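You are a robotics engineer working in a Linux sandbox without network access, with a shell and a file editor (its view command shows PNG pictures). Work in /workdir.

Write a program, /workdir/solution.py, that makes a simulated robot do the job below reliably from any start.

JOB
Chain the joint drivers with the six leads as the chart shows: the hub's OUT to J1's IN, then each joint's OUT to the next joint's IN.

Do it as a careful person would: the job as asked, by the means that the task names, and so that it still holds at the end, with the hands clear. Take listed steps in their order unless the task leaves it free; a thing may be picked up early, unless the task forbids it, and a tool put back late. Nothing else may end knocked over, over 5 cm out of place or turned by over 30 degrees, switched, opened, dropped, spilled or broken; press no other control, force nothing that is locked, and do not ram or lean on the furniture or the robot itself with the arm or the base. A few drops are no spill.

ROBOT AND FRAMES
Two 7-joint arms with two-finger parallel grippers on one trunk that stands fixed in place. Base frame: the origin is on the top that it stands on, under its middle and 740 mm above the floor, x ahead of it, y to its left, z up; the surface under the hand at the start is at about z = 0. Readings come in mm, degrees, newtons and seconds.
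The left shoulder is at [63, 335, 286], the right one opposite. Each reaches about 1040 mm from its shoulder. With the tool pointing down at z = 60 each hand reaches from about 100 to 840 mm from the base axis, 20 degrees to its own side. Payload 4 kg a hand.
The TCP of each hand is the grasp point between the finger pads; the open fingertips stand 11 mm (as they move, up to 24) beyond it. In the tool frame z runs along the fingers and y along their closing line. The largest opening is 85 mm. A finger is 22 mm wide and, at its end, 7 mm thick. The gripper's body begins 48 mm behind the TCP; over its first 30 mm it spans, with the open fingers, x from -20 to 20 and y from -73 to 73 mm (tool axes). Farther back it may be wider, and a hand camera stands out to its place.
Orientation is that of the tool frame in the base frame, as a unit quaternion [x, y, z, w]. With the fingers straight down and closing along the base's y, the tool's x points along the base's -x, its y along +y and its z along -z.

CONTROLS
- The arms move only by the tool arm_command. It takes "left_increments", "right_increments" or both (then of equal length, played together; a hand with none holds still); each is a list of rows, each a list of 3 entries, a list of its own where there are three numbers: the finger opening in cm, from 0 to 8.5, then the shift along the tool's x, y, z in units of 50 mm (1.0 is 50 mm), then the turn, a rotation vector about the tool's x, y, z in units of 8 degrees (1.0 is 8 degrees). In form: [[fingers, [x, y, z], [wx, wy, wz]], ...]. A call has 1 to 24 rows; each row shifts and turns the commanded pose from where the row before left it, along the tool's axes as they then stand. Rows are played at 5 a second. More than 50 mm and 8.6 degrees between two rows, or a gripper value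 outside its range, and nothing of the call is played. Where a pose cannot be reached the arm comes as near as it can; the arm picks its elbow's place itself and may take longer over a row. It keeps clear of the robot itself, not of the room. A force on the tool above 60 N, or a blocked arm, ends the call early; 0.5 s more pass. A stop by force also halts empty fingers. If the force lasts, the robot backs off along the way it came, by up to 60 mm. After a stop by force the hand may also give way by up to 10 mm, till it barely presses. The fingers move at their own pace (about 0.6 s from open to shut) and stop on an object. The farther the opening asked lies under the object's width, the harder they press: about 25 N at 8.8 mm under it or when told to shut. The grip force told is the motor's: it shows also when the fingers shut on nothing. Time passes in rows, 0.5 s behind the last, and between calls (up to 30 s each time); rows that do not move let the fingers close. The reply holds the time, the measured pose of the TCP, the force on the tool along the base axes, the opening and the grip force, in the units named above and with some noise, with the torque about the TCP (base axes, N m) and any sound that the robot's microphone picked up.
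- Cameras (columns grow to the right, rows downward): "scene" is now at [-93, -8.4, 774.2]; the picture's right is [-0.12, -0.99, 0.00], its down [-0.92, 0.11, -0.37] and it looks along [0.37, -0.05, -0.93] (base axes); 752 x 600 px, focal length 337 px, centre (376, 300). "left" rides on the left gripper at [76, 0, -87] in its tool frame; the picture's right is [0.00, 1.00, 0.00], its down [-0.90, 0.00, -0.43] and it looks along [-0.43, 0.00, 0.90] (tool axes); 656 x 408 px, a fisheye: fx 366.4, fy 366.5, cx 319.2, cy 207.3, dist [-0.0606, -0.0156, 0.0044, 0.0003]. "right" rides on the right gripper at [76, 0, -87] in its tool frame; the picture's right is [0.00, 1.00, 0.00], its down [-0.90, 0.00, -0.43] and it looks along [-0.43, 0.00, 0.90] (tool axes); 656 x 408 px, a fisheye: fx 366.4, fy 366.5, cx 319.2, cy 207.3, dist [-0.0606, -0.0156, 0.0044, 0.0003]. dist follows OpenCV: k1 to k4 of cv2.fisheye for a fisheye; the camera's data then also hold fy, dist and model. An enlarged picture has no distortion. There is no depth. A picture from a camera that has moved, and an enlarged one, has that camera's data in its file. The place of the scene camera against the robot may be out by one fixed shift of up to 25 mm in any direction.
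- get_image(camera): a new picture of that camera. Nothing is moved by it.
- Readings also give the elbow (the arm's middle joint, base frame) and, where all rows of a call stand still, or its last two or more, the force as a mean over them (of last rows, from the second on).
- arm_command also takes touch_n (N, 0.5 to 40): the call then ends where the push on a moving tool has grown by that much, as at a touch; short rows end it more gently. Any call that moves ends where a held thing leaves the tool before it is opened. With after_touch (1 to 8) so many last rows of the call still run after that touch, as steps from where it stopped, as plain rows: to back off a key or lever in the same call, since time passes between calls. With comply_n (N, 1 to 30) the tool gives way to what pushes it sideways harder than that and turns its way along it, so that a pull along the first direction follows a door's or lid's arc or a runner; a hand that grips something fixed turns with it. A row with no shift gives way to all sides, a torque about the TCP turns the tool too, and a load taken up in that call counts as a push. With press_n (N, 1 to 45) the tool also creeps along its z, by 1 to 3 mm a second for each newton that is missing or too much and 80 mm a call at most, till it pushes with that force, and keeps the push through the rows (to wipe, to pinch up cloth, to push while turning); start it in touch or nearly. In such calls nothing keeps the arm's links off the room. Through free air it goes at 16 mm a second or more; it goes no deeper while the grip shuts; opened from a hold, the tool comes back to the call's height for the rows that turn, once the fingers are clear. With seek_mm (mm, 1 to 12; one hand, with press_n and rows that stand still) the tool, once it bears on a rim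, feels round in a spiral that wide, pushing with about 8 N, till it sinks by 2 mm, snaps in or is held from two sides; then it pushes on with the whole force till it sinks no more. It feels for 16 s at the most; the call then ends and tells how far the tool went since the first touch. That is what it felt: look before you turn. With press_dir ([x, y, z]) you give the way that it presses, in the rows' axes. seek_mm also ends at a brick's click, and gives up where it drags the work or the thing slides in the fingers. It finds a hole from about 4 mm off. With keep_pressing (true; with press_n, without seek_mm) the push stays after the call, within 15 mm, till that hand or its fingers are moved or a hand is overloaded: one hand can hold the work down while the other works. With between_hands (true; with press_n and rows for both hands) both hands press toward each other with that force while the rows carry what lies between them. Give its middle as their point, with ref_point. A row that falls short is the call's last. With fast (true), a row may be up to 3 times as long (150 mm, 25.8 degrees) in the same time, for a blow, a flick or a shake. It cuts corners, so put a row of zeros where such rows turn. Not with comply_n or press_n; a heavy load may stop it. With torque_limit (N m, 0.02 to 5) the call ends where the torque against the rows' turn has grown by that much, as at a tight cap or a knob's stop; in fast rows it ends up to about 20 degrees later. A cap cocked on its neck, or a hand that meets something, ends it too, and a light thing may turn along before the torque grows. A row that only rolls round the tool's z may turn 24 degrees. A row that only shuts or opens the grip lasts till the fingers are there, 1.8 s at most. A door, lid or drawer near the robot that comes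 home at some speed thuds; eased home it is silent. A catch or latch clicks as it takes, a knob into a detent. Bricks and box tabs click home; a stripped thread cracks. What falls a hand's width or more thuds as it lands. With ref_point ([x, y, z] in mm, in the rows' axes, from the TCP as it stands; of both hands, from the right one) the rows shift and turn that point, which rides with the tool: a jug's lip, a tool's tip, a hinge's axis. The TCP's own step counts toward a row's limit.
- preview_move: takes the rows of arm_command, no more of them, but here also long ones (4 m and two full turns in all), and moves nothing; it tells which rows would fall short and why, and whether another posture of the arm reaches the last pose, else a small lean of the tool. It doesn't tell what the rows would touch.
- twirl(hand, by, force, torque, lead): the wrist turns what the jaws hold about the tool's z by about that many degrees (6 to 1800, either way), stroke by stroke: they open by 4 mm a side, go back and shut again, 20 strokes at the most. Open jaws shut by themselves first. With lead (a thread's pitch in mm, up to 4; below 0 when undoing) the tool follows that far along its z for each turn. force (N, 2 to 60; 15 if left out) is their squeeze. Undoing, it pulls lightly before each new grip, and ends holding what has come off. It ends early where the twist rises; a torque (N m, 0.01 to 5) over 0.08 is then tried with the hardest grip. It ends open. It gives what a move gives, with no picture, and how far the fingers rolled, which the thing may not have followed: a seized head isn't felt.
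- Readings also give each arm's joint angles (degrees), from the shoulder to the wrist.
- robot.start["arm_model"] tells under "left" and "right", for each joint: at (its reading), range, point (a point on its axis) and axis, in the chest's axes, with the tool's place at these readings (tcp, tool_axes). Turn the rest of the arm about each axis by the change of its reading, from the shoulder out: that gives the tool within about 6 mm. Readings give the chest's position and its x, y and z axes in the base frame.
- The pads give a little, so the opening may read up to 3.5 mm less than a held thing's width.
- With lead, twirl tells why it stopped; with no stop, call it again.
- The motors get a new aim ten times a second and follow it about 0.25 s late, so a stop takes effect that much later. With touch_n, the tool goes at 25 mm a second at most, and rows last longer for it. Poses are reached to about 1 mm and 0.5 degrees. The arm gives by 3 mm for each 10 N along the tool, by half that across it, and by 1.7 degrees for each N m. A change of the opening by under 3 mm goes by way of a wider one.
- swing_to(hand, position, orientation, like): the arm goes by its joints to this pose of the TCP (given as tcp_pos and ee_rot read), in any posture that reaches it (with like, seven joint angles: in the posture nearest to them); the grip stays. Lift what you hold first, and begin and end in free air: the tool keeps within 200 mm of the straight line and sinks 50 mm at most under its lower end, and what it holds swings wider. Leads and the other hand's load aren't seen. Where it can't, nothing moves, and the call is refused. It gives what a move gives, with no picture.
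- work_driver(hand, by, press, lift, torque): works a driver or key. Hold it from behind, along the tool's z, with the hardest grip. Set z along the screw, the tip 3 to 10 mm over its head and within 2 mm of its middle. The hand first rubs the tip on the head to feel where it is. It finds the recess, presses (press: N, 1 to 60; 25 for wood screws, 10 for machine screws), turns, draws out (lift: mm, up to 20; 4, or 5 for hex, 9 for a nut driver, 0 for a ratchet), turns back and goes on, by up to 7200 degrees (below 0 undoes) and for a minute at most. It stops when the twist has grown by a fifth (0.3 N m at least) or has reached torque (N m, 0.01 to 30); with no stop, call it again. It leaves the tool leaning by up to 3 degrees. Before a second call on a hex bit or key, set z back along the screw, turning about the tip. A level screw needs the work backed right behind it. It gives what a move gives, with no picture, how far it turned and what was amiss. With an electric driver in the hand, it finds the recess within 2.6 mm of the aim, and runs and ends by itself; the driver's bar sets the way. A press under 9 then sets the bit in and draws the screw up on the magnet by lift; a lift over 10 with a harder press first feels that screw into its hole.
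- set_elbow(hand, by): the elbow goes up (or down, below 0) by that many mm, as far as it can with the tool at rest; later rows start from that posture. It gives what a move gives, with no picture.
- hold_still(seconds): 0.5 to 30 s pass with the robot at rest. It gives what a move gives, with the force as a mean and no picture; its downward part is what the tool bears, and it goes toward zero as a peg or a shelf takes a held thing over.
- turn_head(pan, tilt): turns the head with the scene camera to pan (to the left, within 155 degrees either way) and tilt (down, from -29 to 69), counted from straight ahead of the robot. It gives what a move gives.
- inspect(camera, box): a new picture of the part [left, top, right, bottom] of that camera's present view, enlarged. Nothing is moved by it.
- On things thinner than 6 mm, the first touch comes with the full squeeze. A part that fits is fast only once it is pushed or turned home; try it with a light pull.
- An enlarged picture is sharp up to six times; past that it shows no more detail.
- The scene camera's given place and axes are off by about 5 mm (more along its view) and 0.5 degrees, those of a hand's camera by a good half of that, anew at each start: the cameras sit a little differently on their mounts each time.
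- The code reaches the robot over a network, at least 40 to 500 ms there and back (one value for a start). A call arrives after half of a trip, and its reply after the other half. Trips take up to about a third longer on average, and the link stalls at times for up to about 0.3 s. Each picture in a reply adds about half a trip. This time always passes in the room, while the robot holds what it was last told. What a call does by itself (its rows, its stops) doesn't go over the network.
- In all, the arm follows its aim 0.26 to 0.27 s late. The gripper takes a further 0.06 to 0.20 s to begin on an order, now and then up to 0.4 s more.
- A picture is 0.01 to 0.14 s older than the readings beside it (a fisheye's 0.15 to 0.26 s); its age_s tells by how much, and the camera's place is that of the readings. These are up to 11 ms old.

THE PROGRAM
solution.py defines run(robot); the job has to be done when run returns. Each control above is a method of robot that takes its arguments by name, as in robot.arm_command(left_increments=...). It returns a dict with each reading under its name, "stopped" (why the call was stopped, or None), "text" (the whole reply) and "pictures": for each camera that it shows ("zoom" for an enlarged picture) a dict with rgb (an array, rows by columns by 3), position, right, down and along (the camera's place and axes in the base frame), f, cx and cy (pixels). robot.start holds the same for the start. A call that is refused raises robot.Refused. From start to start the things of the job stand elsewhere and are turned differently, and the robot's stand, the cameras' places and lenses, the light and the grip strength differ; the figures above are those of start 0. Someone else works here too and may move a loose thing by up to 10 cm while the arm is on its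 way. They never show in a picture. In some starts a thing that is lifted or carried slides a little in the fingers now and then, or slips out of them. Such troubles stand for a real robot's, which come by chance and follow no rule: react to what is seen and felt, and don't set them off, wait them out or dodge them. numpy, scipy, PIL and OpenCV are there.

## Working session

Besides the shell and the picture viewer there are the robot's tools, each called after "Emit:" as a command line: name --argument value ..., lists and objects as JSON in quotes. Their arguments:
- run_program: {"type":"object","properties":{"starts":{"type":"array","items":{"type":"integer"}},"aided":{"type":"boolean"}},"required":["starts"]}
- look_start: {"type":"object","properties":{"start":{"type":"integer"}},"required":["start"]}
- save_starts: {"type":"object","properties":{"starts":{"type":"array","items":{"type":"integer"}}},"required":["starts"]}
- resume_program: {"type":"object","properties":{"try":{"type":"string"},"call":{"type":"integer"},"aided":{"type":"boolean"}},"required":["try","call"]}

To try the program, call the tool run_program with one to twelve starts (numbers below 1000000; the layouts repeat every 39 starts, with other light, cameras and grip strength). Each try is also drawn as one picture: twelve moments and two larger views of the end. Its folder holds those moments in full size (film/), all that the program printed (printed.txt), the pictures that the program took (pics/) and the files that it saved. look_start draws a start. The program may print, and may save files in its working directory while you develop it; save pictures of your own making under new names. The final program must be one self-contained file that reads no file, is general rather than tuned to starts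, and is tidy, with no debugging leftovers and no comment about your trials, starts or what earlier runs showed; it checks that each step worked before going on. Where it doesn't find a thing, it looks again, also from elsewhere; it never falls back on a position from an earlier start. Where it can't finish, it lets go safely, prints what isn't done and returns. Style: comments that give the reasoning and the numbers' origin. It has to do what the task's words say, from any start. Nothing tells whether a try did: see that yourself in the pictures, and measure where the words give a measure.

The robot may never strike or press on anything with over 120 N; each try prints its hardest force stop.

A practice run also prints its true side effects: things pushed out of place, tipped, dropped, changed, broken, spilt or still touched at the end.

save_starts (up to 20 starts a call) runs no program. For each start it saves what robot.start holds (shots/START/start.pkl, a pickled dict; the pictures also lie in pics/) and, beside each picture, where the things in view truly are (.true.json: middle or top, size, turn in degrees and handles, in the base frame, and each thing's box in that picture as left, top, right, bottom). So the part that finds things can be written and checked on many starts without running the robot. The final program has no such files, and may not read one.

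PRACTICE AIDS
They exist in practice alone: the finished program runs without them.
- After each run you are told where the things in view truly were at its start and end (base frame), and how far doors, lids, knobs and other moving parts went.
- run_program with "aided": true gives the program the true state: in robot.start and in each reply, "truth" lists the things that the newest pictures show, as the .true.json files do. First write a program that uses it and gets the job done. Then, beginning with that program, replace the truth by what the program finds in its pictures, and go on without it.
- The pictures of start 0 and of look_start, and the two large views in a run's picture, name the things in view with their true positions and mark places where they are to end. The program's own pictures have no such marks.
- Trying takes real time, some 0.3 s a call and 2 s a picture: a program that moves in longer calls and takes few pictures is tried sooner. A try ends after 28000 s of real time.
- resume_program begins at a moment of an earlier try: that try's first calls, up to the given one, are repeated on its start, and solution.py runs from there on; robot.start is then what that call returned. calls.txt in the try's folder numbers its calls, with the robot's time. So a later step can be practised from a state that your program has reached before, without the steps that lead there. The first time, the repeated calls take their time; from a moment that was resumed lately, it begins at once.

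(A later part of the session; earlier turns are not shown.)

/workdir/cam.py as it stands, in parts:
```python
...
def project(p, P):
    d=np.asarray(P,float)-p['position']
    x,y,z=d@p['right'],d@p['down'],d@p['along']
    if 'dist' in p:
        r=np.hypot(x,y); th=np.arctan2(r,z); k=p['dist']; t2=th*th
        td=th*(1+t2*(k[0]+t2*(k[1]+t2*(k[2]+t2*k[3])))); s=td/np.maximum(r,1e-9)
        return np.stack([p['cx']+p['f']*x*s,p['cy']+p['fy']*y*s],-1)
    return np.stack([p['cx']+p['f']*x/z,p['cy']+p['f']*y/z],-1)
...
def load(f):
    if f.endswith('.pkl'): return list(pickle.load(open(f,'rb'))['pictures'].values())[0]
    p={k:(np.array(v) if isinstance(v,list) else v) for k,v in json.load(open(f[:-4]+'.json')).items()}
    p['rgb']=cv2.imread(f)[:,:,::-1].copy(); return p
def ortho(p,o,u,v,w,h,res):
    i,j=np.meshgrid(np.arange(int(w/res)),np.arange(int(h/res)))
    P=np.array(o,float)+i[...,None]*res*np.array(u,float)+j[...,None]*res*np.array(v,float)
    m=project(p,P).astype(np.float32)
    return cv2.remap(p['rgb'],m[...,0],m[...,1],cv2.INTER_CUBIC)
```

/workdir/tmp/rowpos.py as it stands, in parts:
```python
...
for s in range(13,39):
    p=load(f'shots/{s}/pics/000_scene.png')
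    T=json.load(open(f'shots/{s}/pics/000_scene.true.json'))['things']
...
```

View /workdir/tmp/a.jpg

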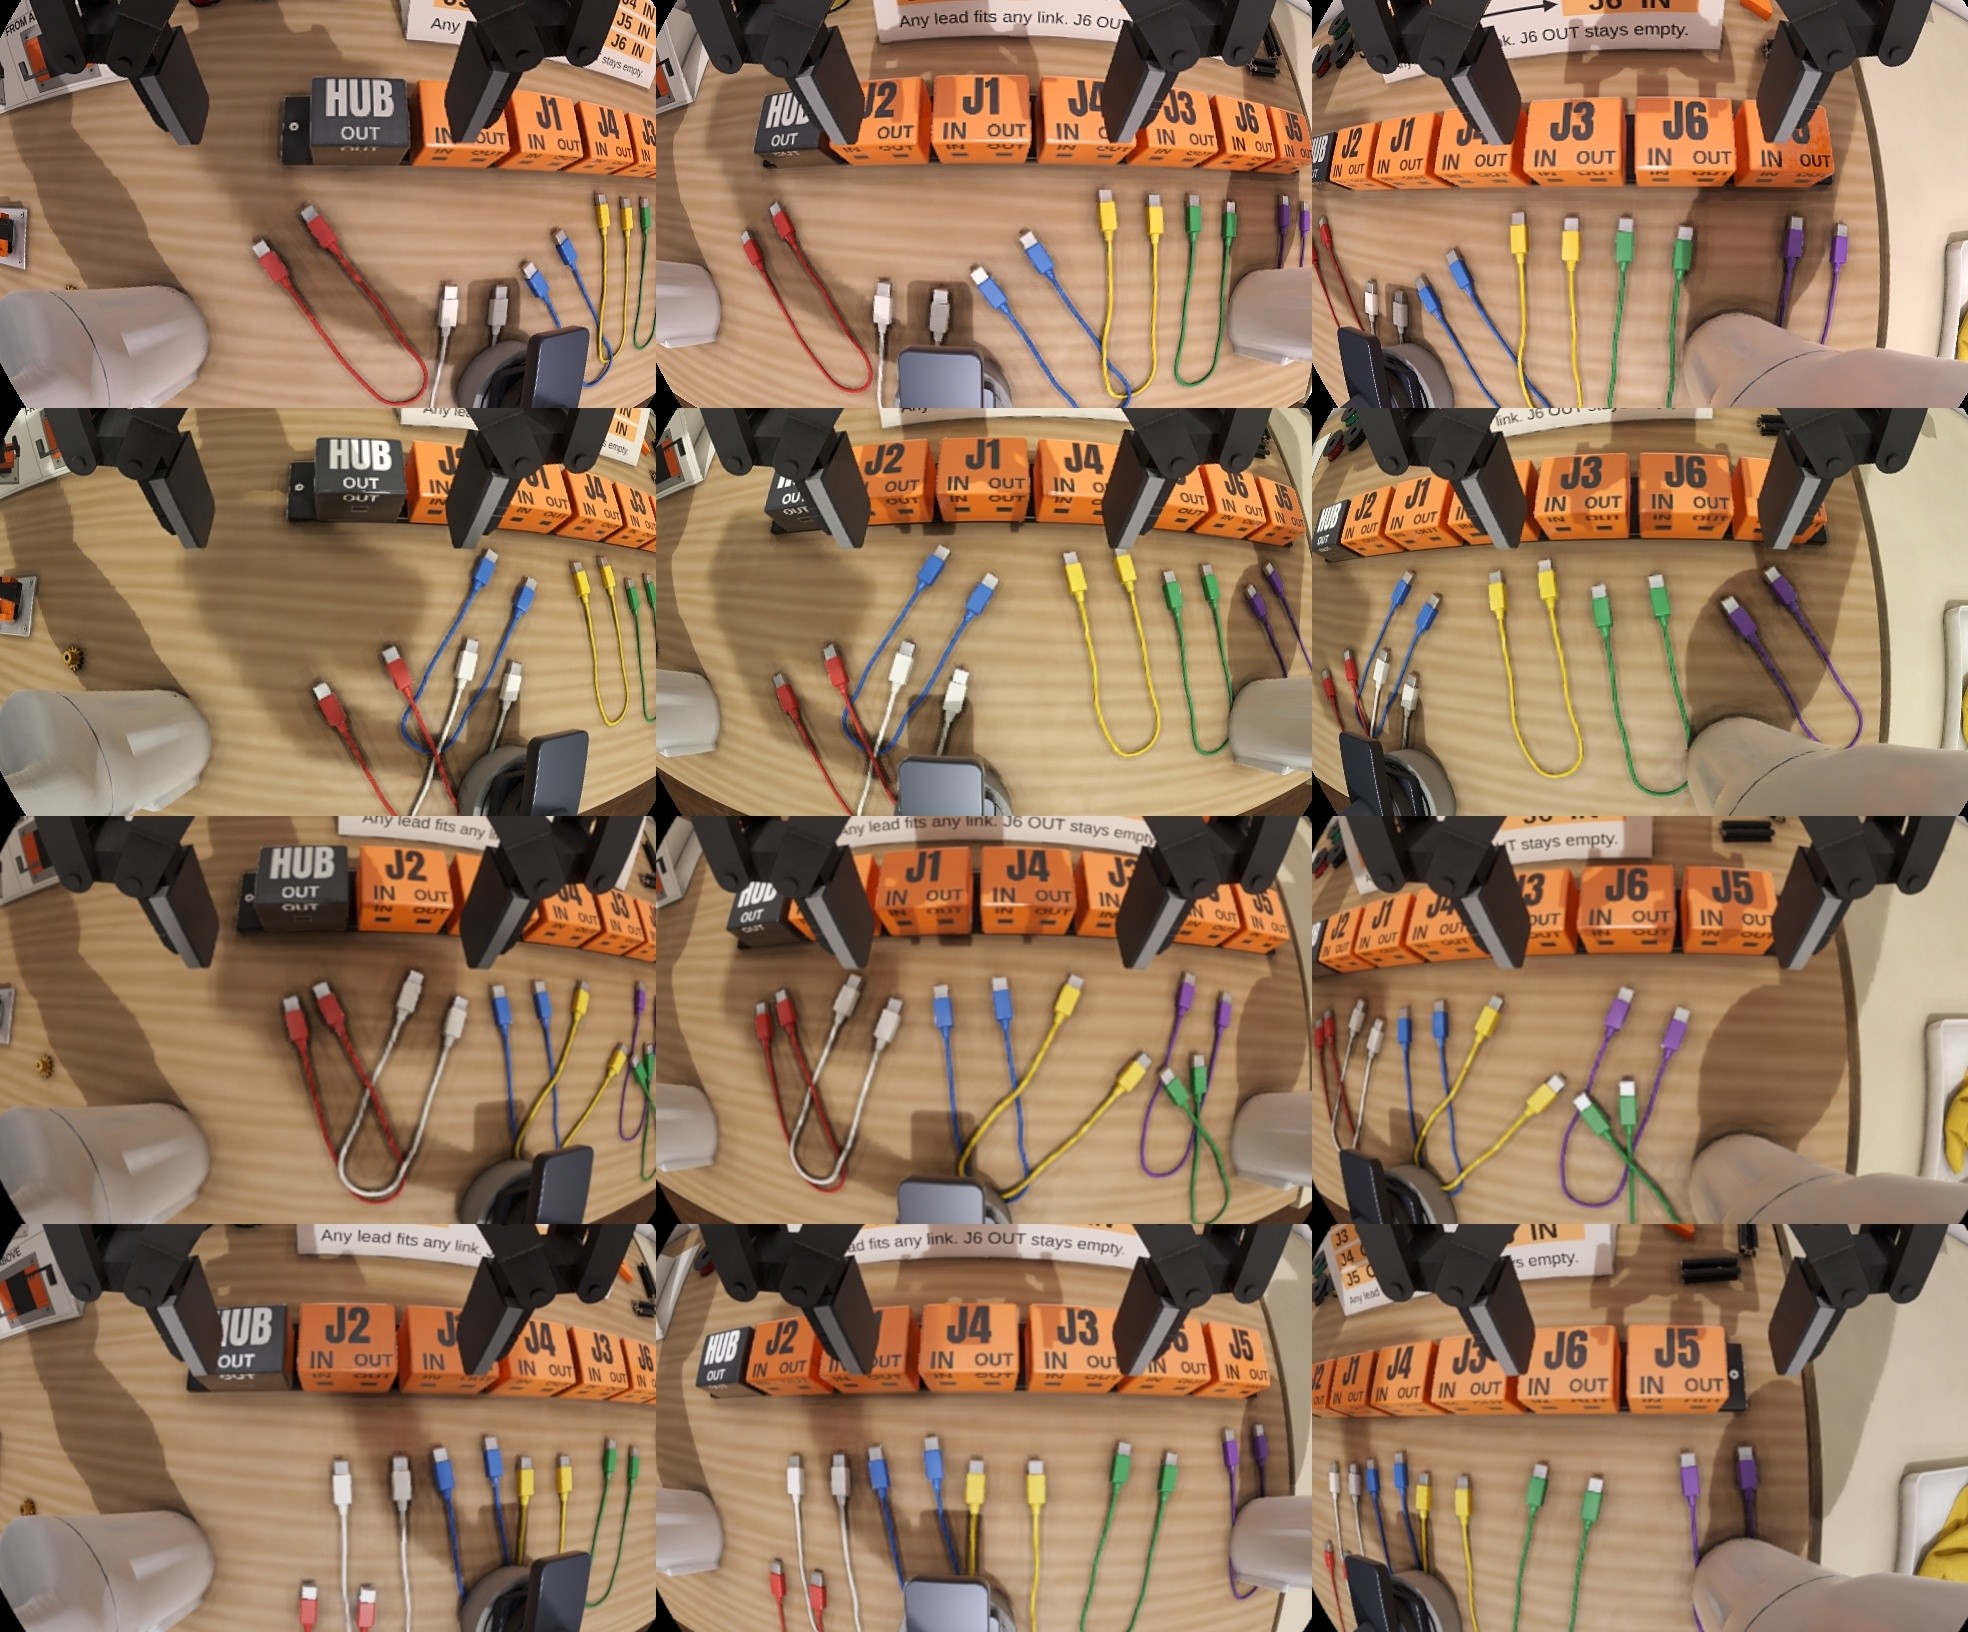

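```bash
cd /workdir; cat > tmp/col.py <<'E'
import sys,glob; sys.path.insert(0,'/workdir')
from cam import *
def chroma(im):
    l=np.log(im.astype(np.float32)+6)
    return np.stack([l[...,0]-l[...,1], l[...,2]-l[...,1]],-1)
can=np.full((900,900,3),255,np.uint8)
def dot(c,col,r=2): cv2.circle(can,(int(350+c[0]*350),int(500-c[1]*250)),r,col,-1)
C={'red':(0,0,255),'whi':(120,120,120),'blu':(255,80,0),'yel':(0,200,220),'gre':(0,160,0),'pur':(200,0,160)}
items=[]
for f in glob.glob('runs/009*/l[012].pkl')+glob.glob('runs/009*/s0.pkl'):
    r=pickle.load(open(f,'rb')); items.append((list(r['pictures'].values())[0],r['truth']))
for s in range(39): items.append((load(f'shots/{s}/pics/000_scene.png'),None))
refs=[]
for p,T in items:
    im=ortho(p,[200,250,0],[0,-1,0],[-1,0,0],500,130,2.0)
    ok=im.sum(-1)>30
    ref=np.median(chroma(im)[ok],0); refs.append(ref)
    if T is None: continue
    ch=chroma(im)[ok]-ref
    for c in ch[::150]: dot(c,(0,0,0),1)
    for t in T:
        if 'plug' not in t['name']: continue
        P=np.array(t['centre']); P[2]=13; u=project(p,P)
        if not(5<u[0]<650 and 5<u[1]<400) or 'dist' not in p: continue
        u=u.astype(int); c=chroma(p['rgb'][u[1]-1:u[1]+2,u[0]-1:u[0]+2]).mean((0,1))-ref
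        dot(c,C[t['name'][:3]],4)
for k in np.arange(-1,2,.5):
    cv2.putText(can,str(k),(int(350+k*350),890),0,.5,(0,0,0)); cv2.line(can,(int(350+k*350),0),(int(350+k*350),900),(220,220,220))
for k in np.arange(-1.5,2,.5):
    cv2.putText(can,str(k),(0,int(500-k*250)),0,.5,(0,0,0)); cv2.line(can,(0,int(500-k*250)),(900,int(500-k*250)),(220,220,220))
cv2.imwrite('tmp/a.png',can); print(np.percentile(refs,[0,10,50,90,100],axis=0))
E
python3 tmp/col.py
```

```text
[[ 0.11844826 -0.40928936]
 [ 0.14184475 -0.33958426]
 [ 0.18822145 -0.27002716]
 [ 0.23337822 -0.21581659]
 [ 0.24686003 -0.18924189]]
```

View /workdir/tmp/a.png

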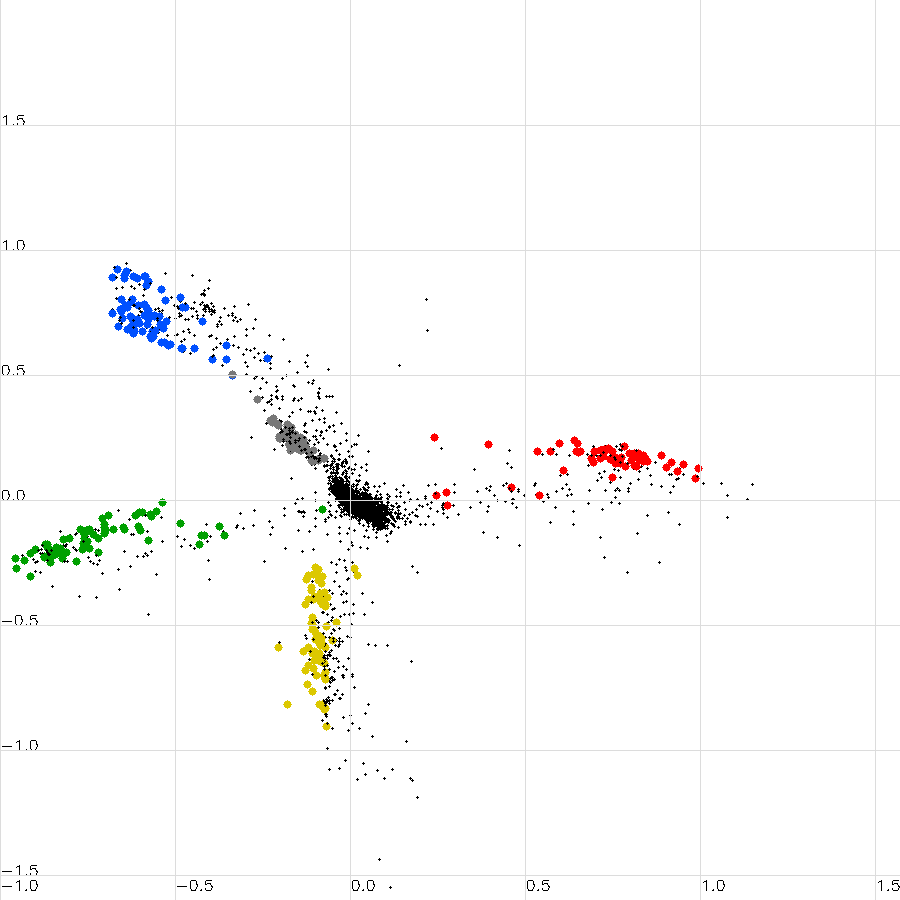

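```bash
cd /workdir; python3 - <<'E'
from cam import *
import glob
ims=[]
for s in [21,27,25,33,9]:
    p=load(f'runs/009_start{s}/s0.pkl')
    ims.append(ortho(p,[370,330,68],[0,-1,0],[-1,0,0],800,200,0.8))
a=np.vstack(ims)
b=[]
for s in [21,27,25,33,9]:
    p=load(f'runs/009_start{s}/l0.pkl')
    b.append(cv2.resize(p['rgb'][245:370,120:520],None,fx=2,fy=2,interpolation=cv2.INTER_CUBIC))
cv2.imwrite('tmp/a.jpg',np.hstack([a,np.vstack(b)])[:,:,::-1])
E
```

```text
(no output)
```

View /workdir/tmp/a.jpg

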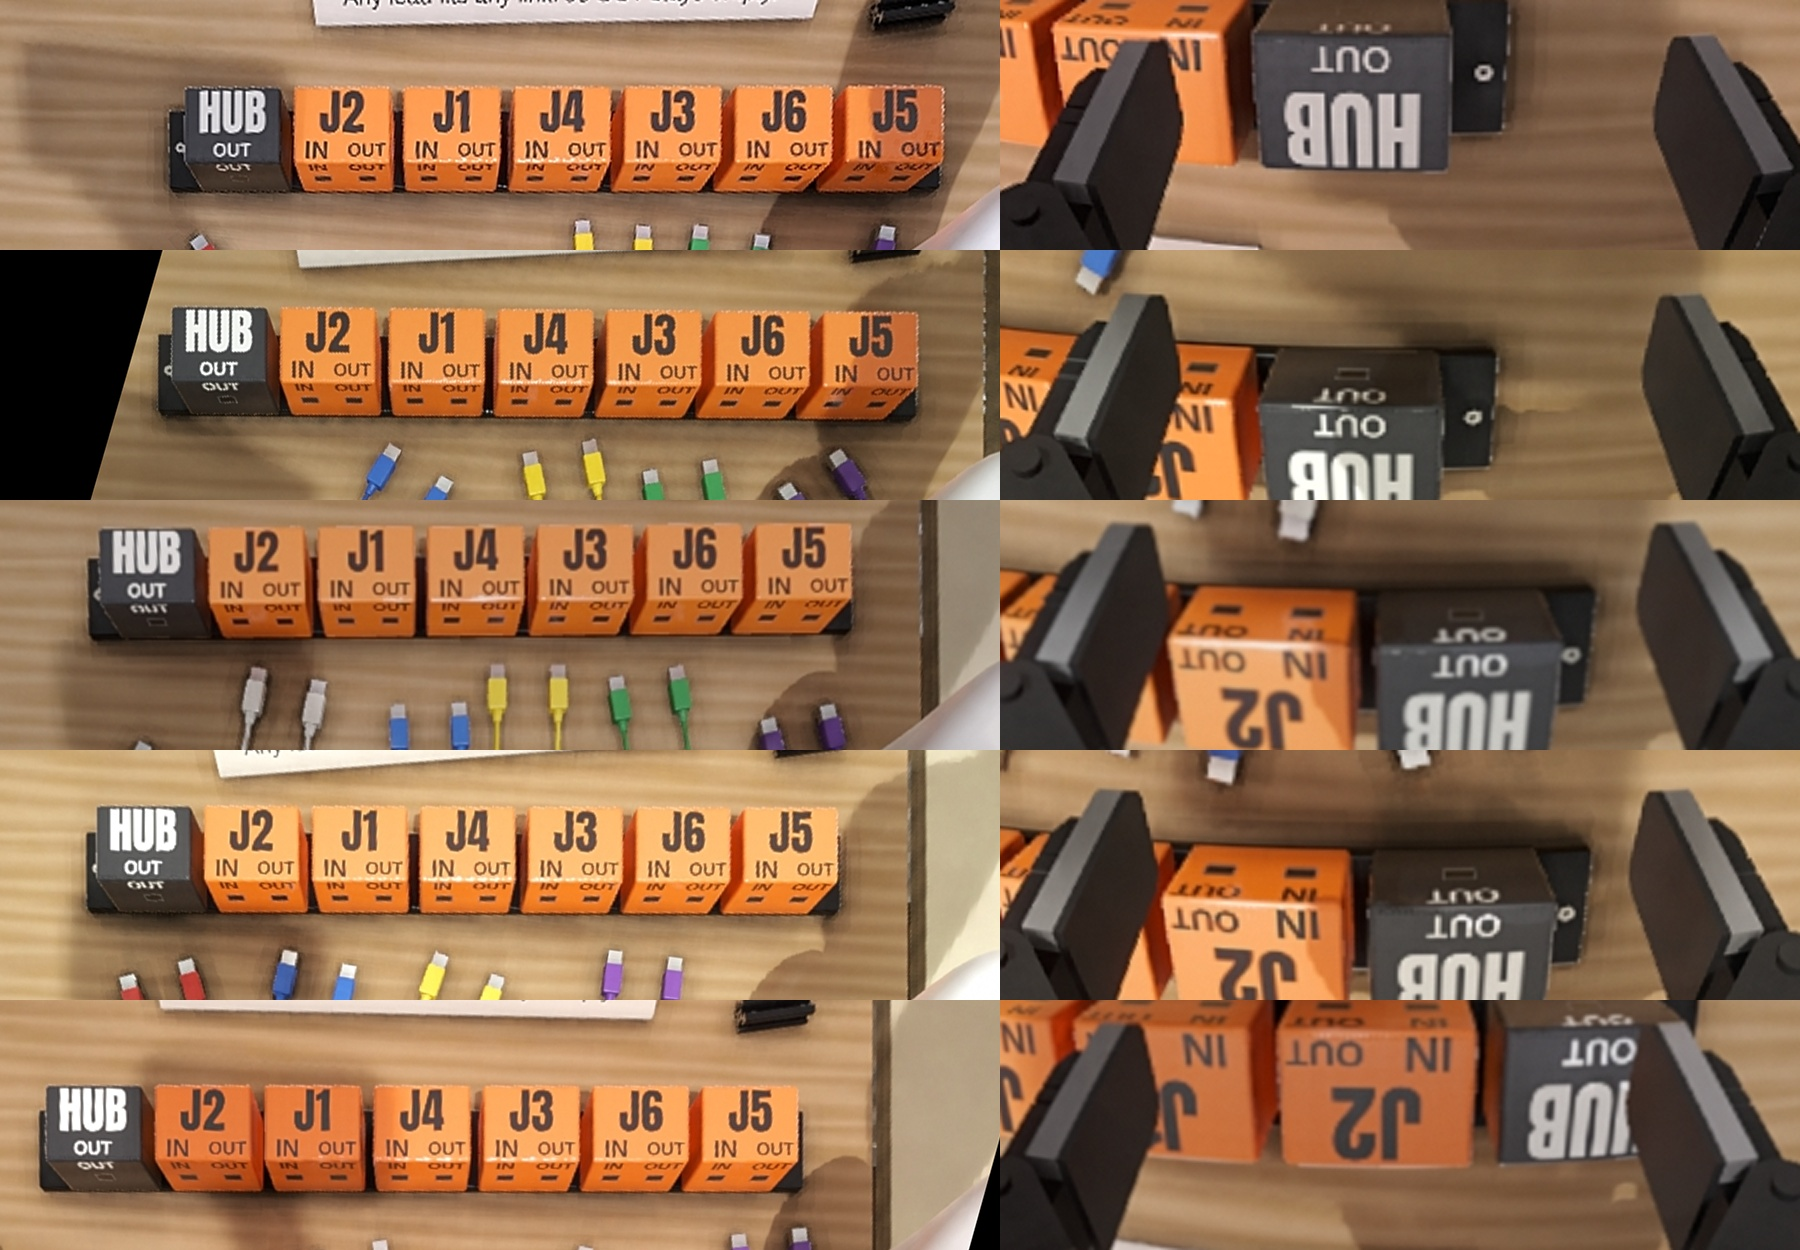

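```bash
cd /workdir; ls; cat cam.py; cat lib1.py; cat solution.py | tail -60; ls runs; ls runs/009_start21
```

```text
cam.py
lib0.py
lib1.py
pics
runs
shots
solution.py
start0
tmp
import numpy as np, cv2, pickle, json
def project(p, P):
    d=np.asarray(P,float)-p['position']
    x,y,z=d@p['right'],d@p['down'],d@p['along']
    if 'dist' in p:
        r=np.hypot(x,y); th=np.arctan2(r,z); k=p['dist']; t2=th*th
        td=th*(1+t2*(k[0]+t2*(k[1]+t2*(k[2]+t2*k[3])))); s=td/np.maximum(r,1e-9)
        return np.stack([p['cx']+p['f']*x*s,p['cy']+p['fy']*y*s],-1)
    return np.stack([p['cx']+p['f']*x/z,p['cy']+p['f']*y/z],-1)
def ray(p,uv):
    uv=np.asarray(uv,float)
    x=(uv[...,0]-p['cx'])/p['f']; y=(uv[...,1]-p['cy'])/p.get('fy',p['f'])
    if 'dist' in p:
        td=np.hypot(x,y); th=td.copy(); k=p['dist']
        for _ in range(12):
            t2=th*th; th=td/(1+t2*(k[0]+t2*(k[1]+t2*(k[2]+t2*k[3]))))
        s=np.sin(th)/np.maximum(td,1e-9); x,y,z=x*s,y*s,np.cos(th)
    else: z=np.ones_like(x)
    d=x[...,None]*p['right']+y[...,None]*p['down']+z[...,None]*p['along']
    return d/np.linalg.norm(d,axis=-1,keepdims=True)
def hit(p,uv,axis,val):
    d=ray(p,uv); t=(val-p['position'][axis])/d[...,axis]
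    return p['position']+t[...,None]*d
def tri(obs):
    A=np.zeros((3,3));b=np.zeros(3)
    for p,uv in obs:
        d=ray(p,uv); M=np.eye(3)-np.outer(d,d); A+=M; b+=M@p['position']
    return np.linalg.solve(A,b)
def load(f):
    if f.endswith('.pkl'): return list(pickle.load(open(f,'rb'))['pictures'].values())[0]
    p={k:(np.array(v) if isinstance(v,list) else v) for k,v in json.load(open(f[:-4]+'.json')).items()}
    p['rgb']=cv2.imread(f)[:,:,::-1].copy(); return p
def ortho(p,o,u,v,w,h,res):
    i,j=np.meshgrid(np.arange(int(w/res)),np.arange(int(h/res)))
    P=np.array(o,float)+i[...,None]*res*np.array(u,float)+j[...,None]*res*np.array(v,float)
    m=project(p,P).astype(np.float32)
    return cv2.remap(p['rgb'],m[...,0],m[...,1],cv2.INTER_CUBIC)
import numpy as np, cv2, pickle, time
from scipy.spatial.transform import Rotation as Rot
np.set_printoptions(precision=1,suppress=True,linewidth=200)
DOWN = np.diag([-1.0, 1.0, -1.0])
def Rz(a): return Rot.from_euler('z', a, degrees=True).as_matrix()
def Ry(a): return Rot.from_euler('y', a, degrees=True).as_matrix()
def Rx(a): return Rot.from_euler('x', a, degrees=True).as_matrix()
class Bot:
    def __init__(s, robot):
        s.r = robot; s.last = robot.start; s.grip = {h: min(8.5,robot.start[h+'_grip_width']/10) for h in ('left','right')}
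        s.cmd={h:s.pose(h) for h in s.grip}
    def pose(s, h):
        return np.array(s.last[h+'_tcp_pos'], float), Rot.from_quat(s.last[h+'_ee_rot']).as_matrix()
    def rows(s, h, p1, R1, step=40, turn=7):
        p0, R0 = s.cmd[h]
        p1=np.array(p1,float)
        rv = Rot.from_matrix(R0.T @ R1).as_rotvec()
        n = max(1, int(np.ceil(max(np.linalg.norm(p1-p0)/step, np.degrees(np.linalg.norm(rv))/turn))))
        out=[]; R=R0
        for i in range(n):
            out.append([s.grip[h], (R.T@(p1-p0)/n/50).tolist(), (np.degrees(rv)/n/8).tolist()])
            R = R @ Rot.from_rotvec(rv/n).as_matrix()
        return out
    def show(s,h,tag=''):
        p,R = s.pose(h); l=s.last
        print(tag,h,'cmd',s.cmd[h][0],'at',p,'rerr',np.degrees(Rot.from_matrix(R@s.cmd[h][1].T).as_rotvec()),l['stopped'],'F',l[h+'_contact_force'],'T',l[h+'_ft_torque'],'w',l[h+'_grip_width'],l[h+'_finger_force'],'q',np.round(l[h+'_joint angles']),'t',l['t'])
        known=('t','left_','right_','chest','head','left joints','right joints')
        for ln in l['text'].split('\n'):
            if not (ln.startswith(known[1:]) or ln.startswith('t:')): print('    |',ln)
    def move(s, h, p1, R1, step=40, turn=7, **kw):
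        rows = s.rows(h,p1,R1,step,turn)
        for i in range(0,len(rows),24):
            s.last = s.r.arm_command(**{h+'_increments': rows[i:i+24]}, **kw)
            if s.last['stopped']: break
        s.cmd[h]=(np.array(p1,float),R1)
        s.show(h,'move')
        if s.last['stopped']: s.cmd[h]=s.pose(h)
        return s.last
    def swing(s,h,p,R,like=None):
        kw={} if like is None else {'like':list(like)}
        try:
            s.last=s.r.swing_to(hand=h,position=[float(x) for x in p],orientation=Rot.from_matrix(R).as_quat().tolist(),**kw)
            s.cmd[h]=(np.array(p,float),R); s.show(h,'swing')
        except s.r.Refused as e: print('refused',e)
    def preview(s,h,p,R):
        r=s.r.preview_move(**{h+'_increments':s.rows(h,p,R,4000,720)})
        print('preview',h,p,r['text'],[k for k in r if k!='text'])
    def fingers(s,h,w,n=4):
        s.grip[h]=w/10
        s.last = s.r.arm_command(**{h+'_increments': [[w/10,[0,0,0],[0,0,0]]]*n})
        s.show(h,'fingers')
    def pic(s,cam,name,box=None):
        r = s.r.get_image(camera=cam) if box is None else s.r.inspect(camera=cam,box=box)
        pickle.dump(r,open(name+'.pkl','wb'))
        p=list(r['pictures'].values())[0]
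        cv2.imwrite(name+'.png',p['rgb'][:,:,::-1])
        return r
    def rows(s, h, p1, R1, step=40, turn=7):
        p0, R0 = s.cmd[h]
        p1=np.array(p1,float)
        rv = Rot.from_matrix(R0.T @ R1).as_rotvec()
        n = max(1, int(np.ceil(max(np.linalg.norm(p1-p0)/step, np.degrees(np.linalg.norm(rv))/turn))))
        out=[]; R=R0
        for i in range(n):
            out.append([s.grip[h], (R.T@(p1-p0)/n/50).tolist(), (np.degrees(rv)/n/8).tolist()])
            R = R @ Rot.from_rotvec(rv/n).as_matrix()
        return out
    def show(s,h,tag=''):
        p,R = s.pose(h); l=s.last
        print(tag,h,'cmd',s.cmd[h][0],'at',p,'rerr',np.degrees(Rot.from_matrix(R@s.cmd[h][1].T).as_rotvec()),l['stopped'],'F',l[h+'_contact_force'],'T',l[h+'_ft_torque'],'w',l[h+'_grip_width'],l[h+'_finger_force'],'q',np.round(l[h+'_joint angles']),'t',l['t'])
        known=('t','left_','right_','chest','head','left joints','right joints')
        for ln in l['text'].split('\n'):
            if not (ln.startswith(known[1:]) or ln.startswith('t:')): print('    |',ln)
    def move(s, h, p1, R1, step=40, turn=7, **kw):
        rows = s.rows(h,p1,R1,step,turn)
        for i in range(0,len(rows),24):
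            s.last = s.r.arm_command(**{h+'_increments': rows[i:i+24]}, **kw)
            if s.last['stopped']: break
        s.cmd[h]=(np.array(p1,float),R1)
        s.show(h,'move')
        if s.last['stopped']: s.cmd[h]=s.pose(h)
        return s.last
    def swing(s,h,p,R,like=None):
        kw={} if like is None else {'like':list(like)}
        try:
            s.last=s.r.swing_to(hand=h,position=[float(x) for x in p],orientation=Rot.from_matrix(R).as_quat().tolist(),**kw)
            s.cmd[h]=(np.array(p,float),R); s.show(h,'swing')
        except s.r.Refused as e: print('refused',e)
    def preview(s,h,p,R):
        r=s.r.preview_move(**{h+'_increments':s.rows(h,p,R,4000,720)})
        print('preview',h,p,r['text'],[k for k in r if k!='text'])
    def fingers(s,h,w,n=4):
        s.grip[h]=w/10
        s.last = s.r.arm_command(**{h+'_increments': [[w/10,[0,0,0],[0,0,0]]]*n})
        s.show(h,'fingers')
    def pic(s,cam,name,box=None):
        r = s.r.get_image(camera=cam) if box is None else s.r.inspect(camera=cam,box=box)
        pickle.dump(r,open(name+'.pkl','wb'))
        p=list(r['pictures'].values())[0]
        cv2.imwrite(name+'.png',p['rgb'][:,:,::-1])
        return r
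def run(robot):
    b=Bot(robot)
    for h,s in (('left',1),('right',-1)):
        p,R=b.pose(h)
        b.move(h,[p[0],p[1],max(p[2],380)],R)
        b.swing(h,[330,s*600,380],Rz(90*s)@DOWN,[-45,10,0,80,0,90,135])
    b.pic('scene','s0',[180,190,580,450])
    b.swing('left',[180,0,260],Ry(15)@DOWN,[60,10,0,100,0,70,120])
    b.move('left',[180,170,220],Ry(15)@DOWN)
    b.pic('left','l0')
    b.move('left',[180,-30,220],Ry(15)@DOWN)
    b.pic('left','l1')
    b.pic('left','l1z',[130,0,510,380])
    b.move('left',[200,-250,220],Ry(15)@DOWN)
    b.pic('left','l2')
    b.pic('left','l2z',[130,0,510,380])
002_start1
004_start0
005_start0
006_start0
007_start0
008_start0
009_start1
009_start13
009_start18
009_start21
009_start25
009_start27
009_start31
009_start33
009_start35
009_start36
009_start8
009_start9
calls.txt
film
film.png
l0.pkl
l0.png
l1.pkl
l1.png
l1z.pkl
l1z.png
l2.pkl
l2.png
l2z.pkl
l2z.png
pics
printed.txt
s0.pkl
s0.png
solution.py
```

View /workdir/start0/pics/000_scene.png

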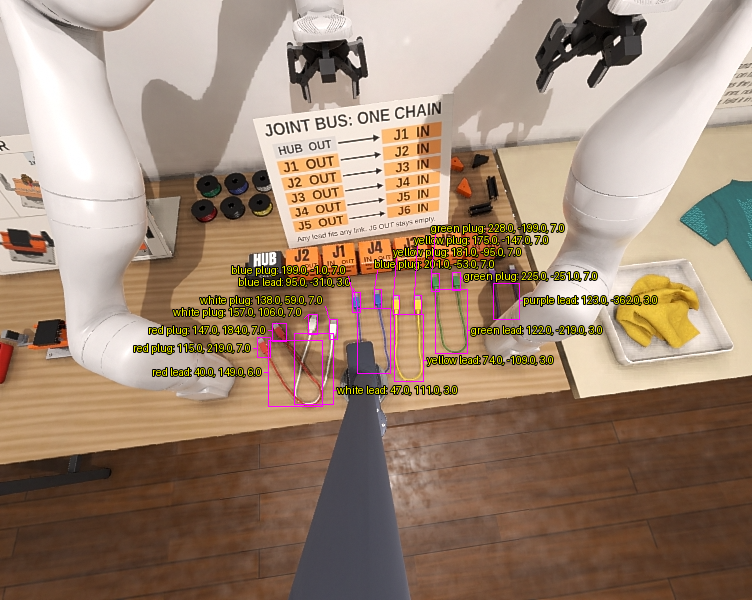

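```bash
cd /workdir; python3 -c "
import cv2,numpy as np
ims=[]
for s in (21,8,31):
    ims.append(np.hstack([cv2.imread(f'runs/009_start{s}/l{i}.png') for i in range(3)]))
cv2.imwrite('tmp/a.png',np.vstack(ims))
ims=[cv2.imread(f'runs/009_start{s}/s0.png') for s in (21,8,31,9)]
print(ims[0].shape)
cv2.imwrite('tmp/b.png',np.vstack([np.hstack(ims[:2]),np.hstack(ims[2:])]))
"
```

```text
(600, 752, 3)
```

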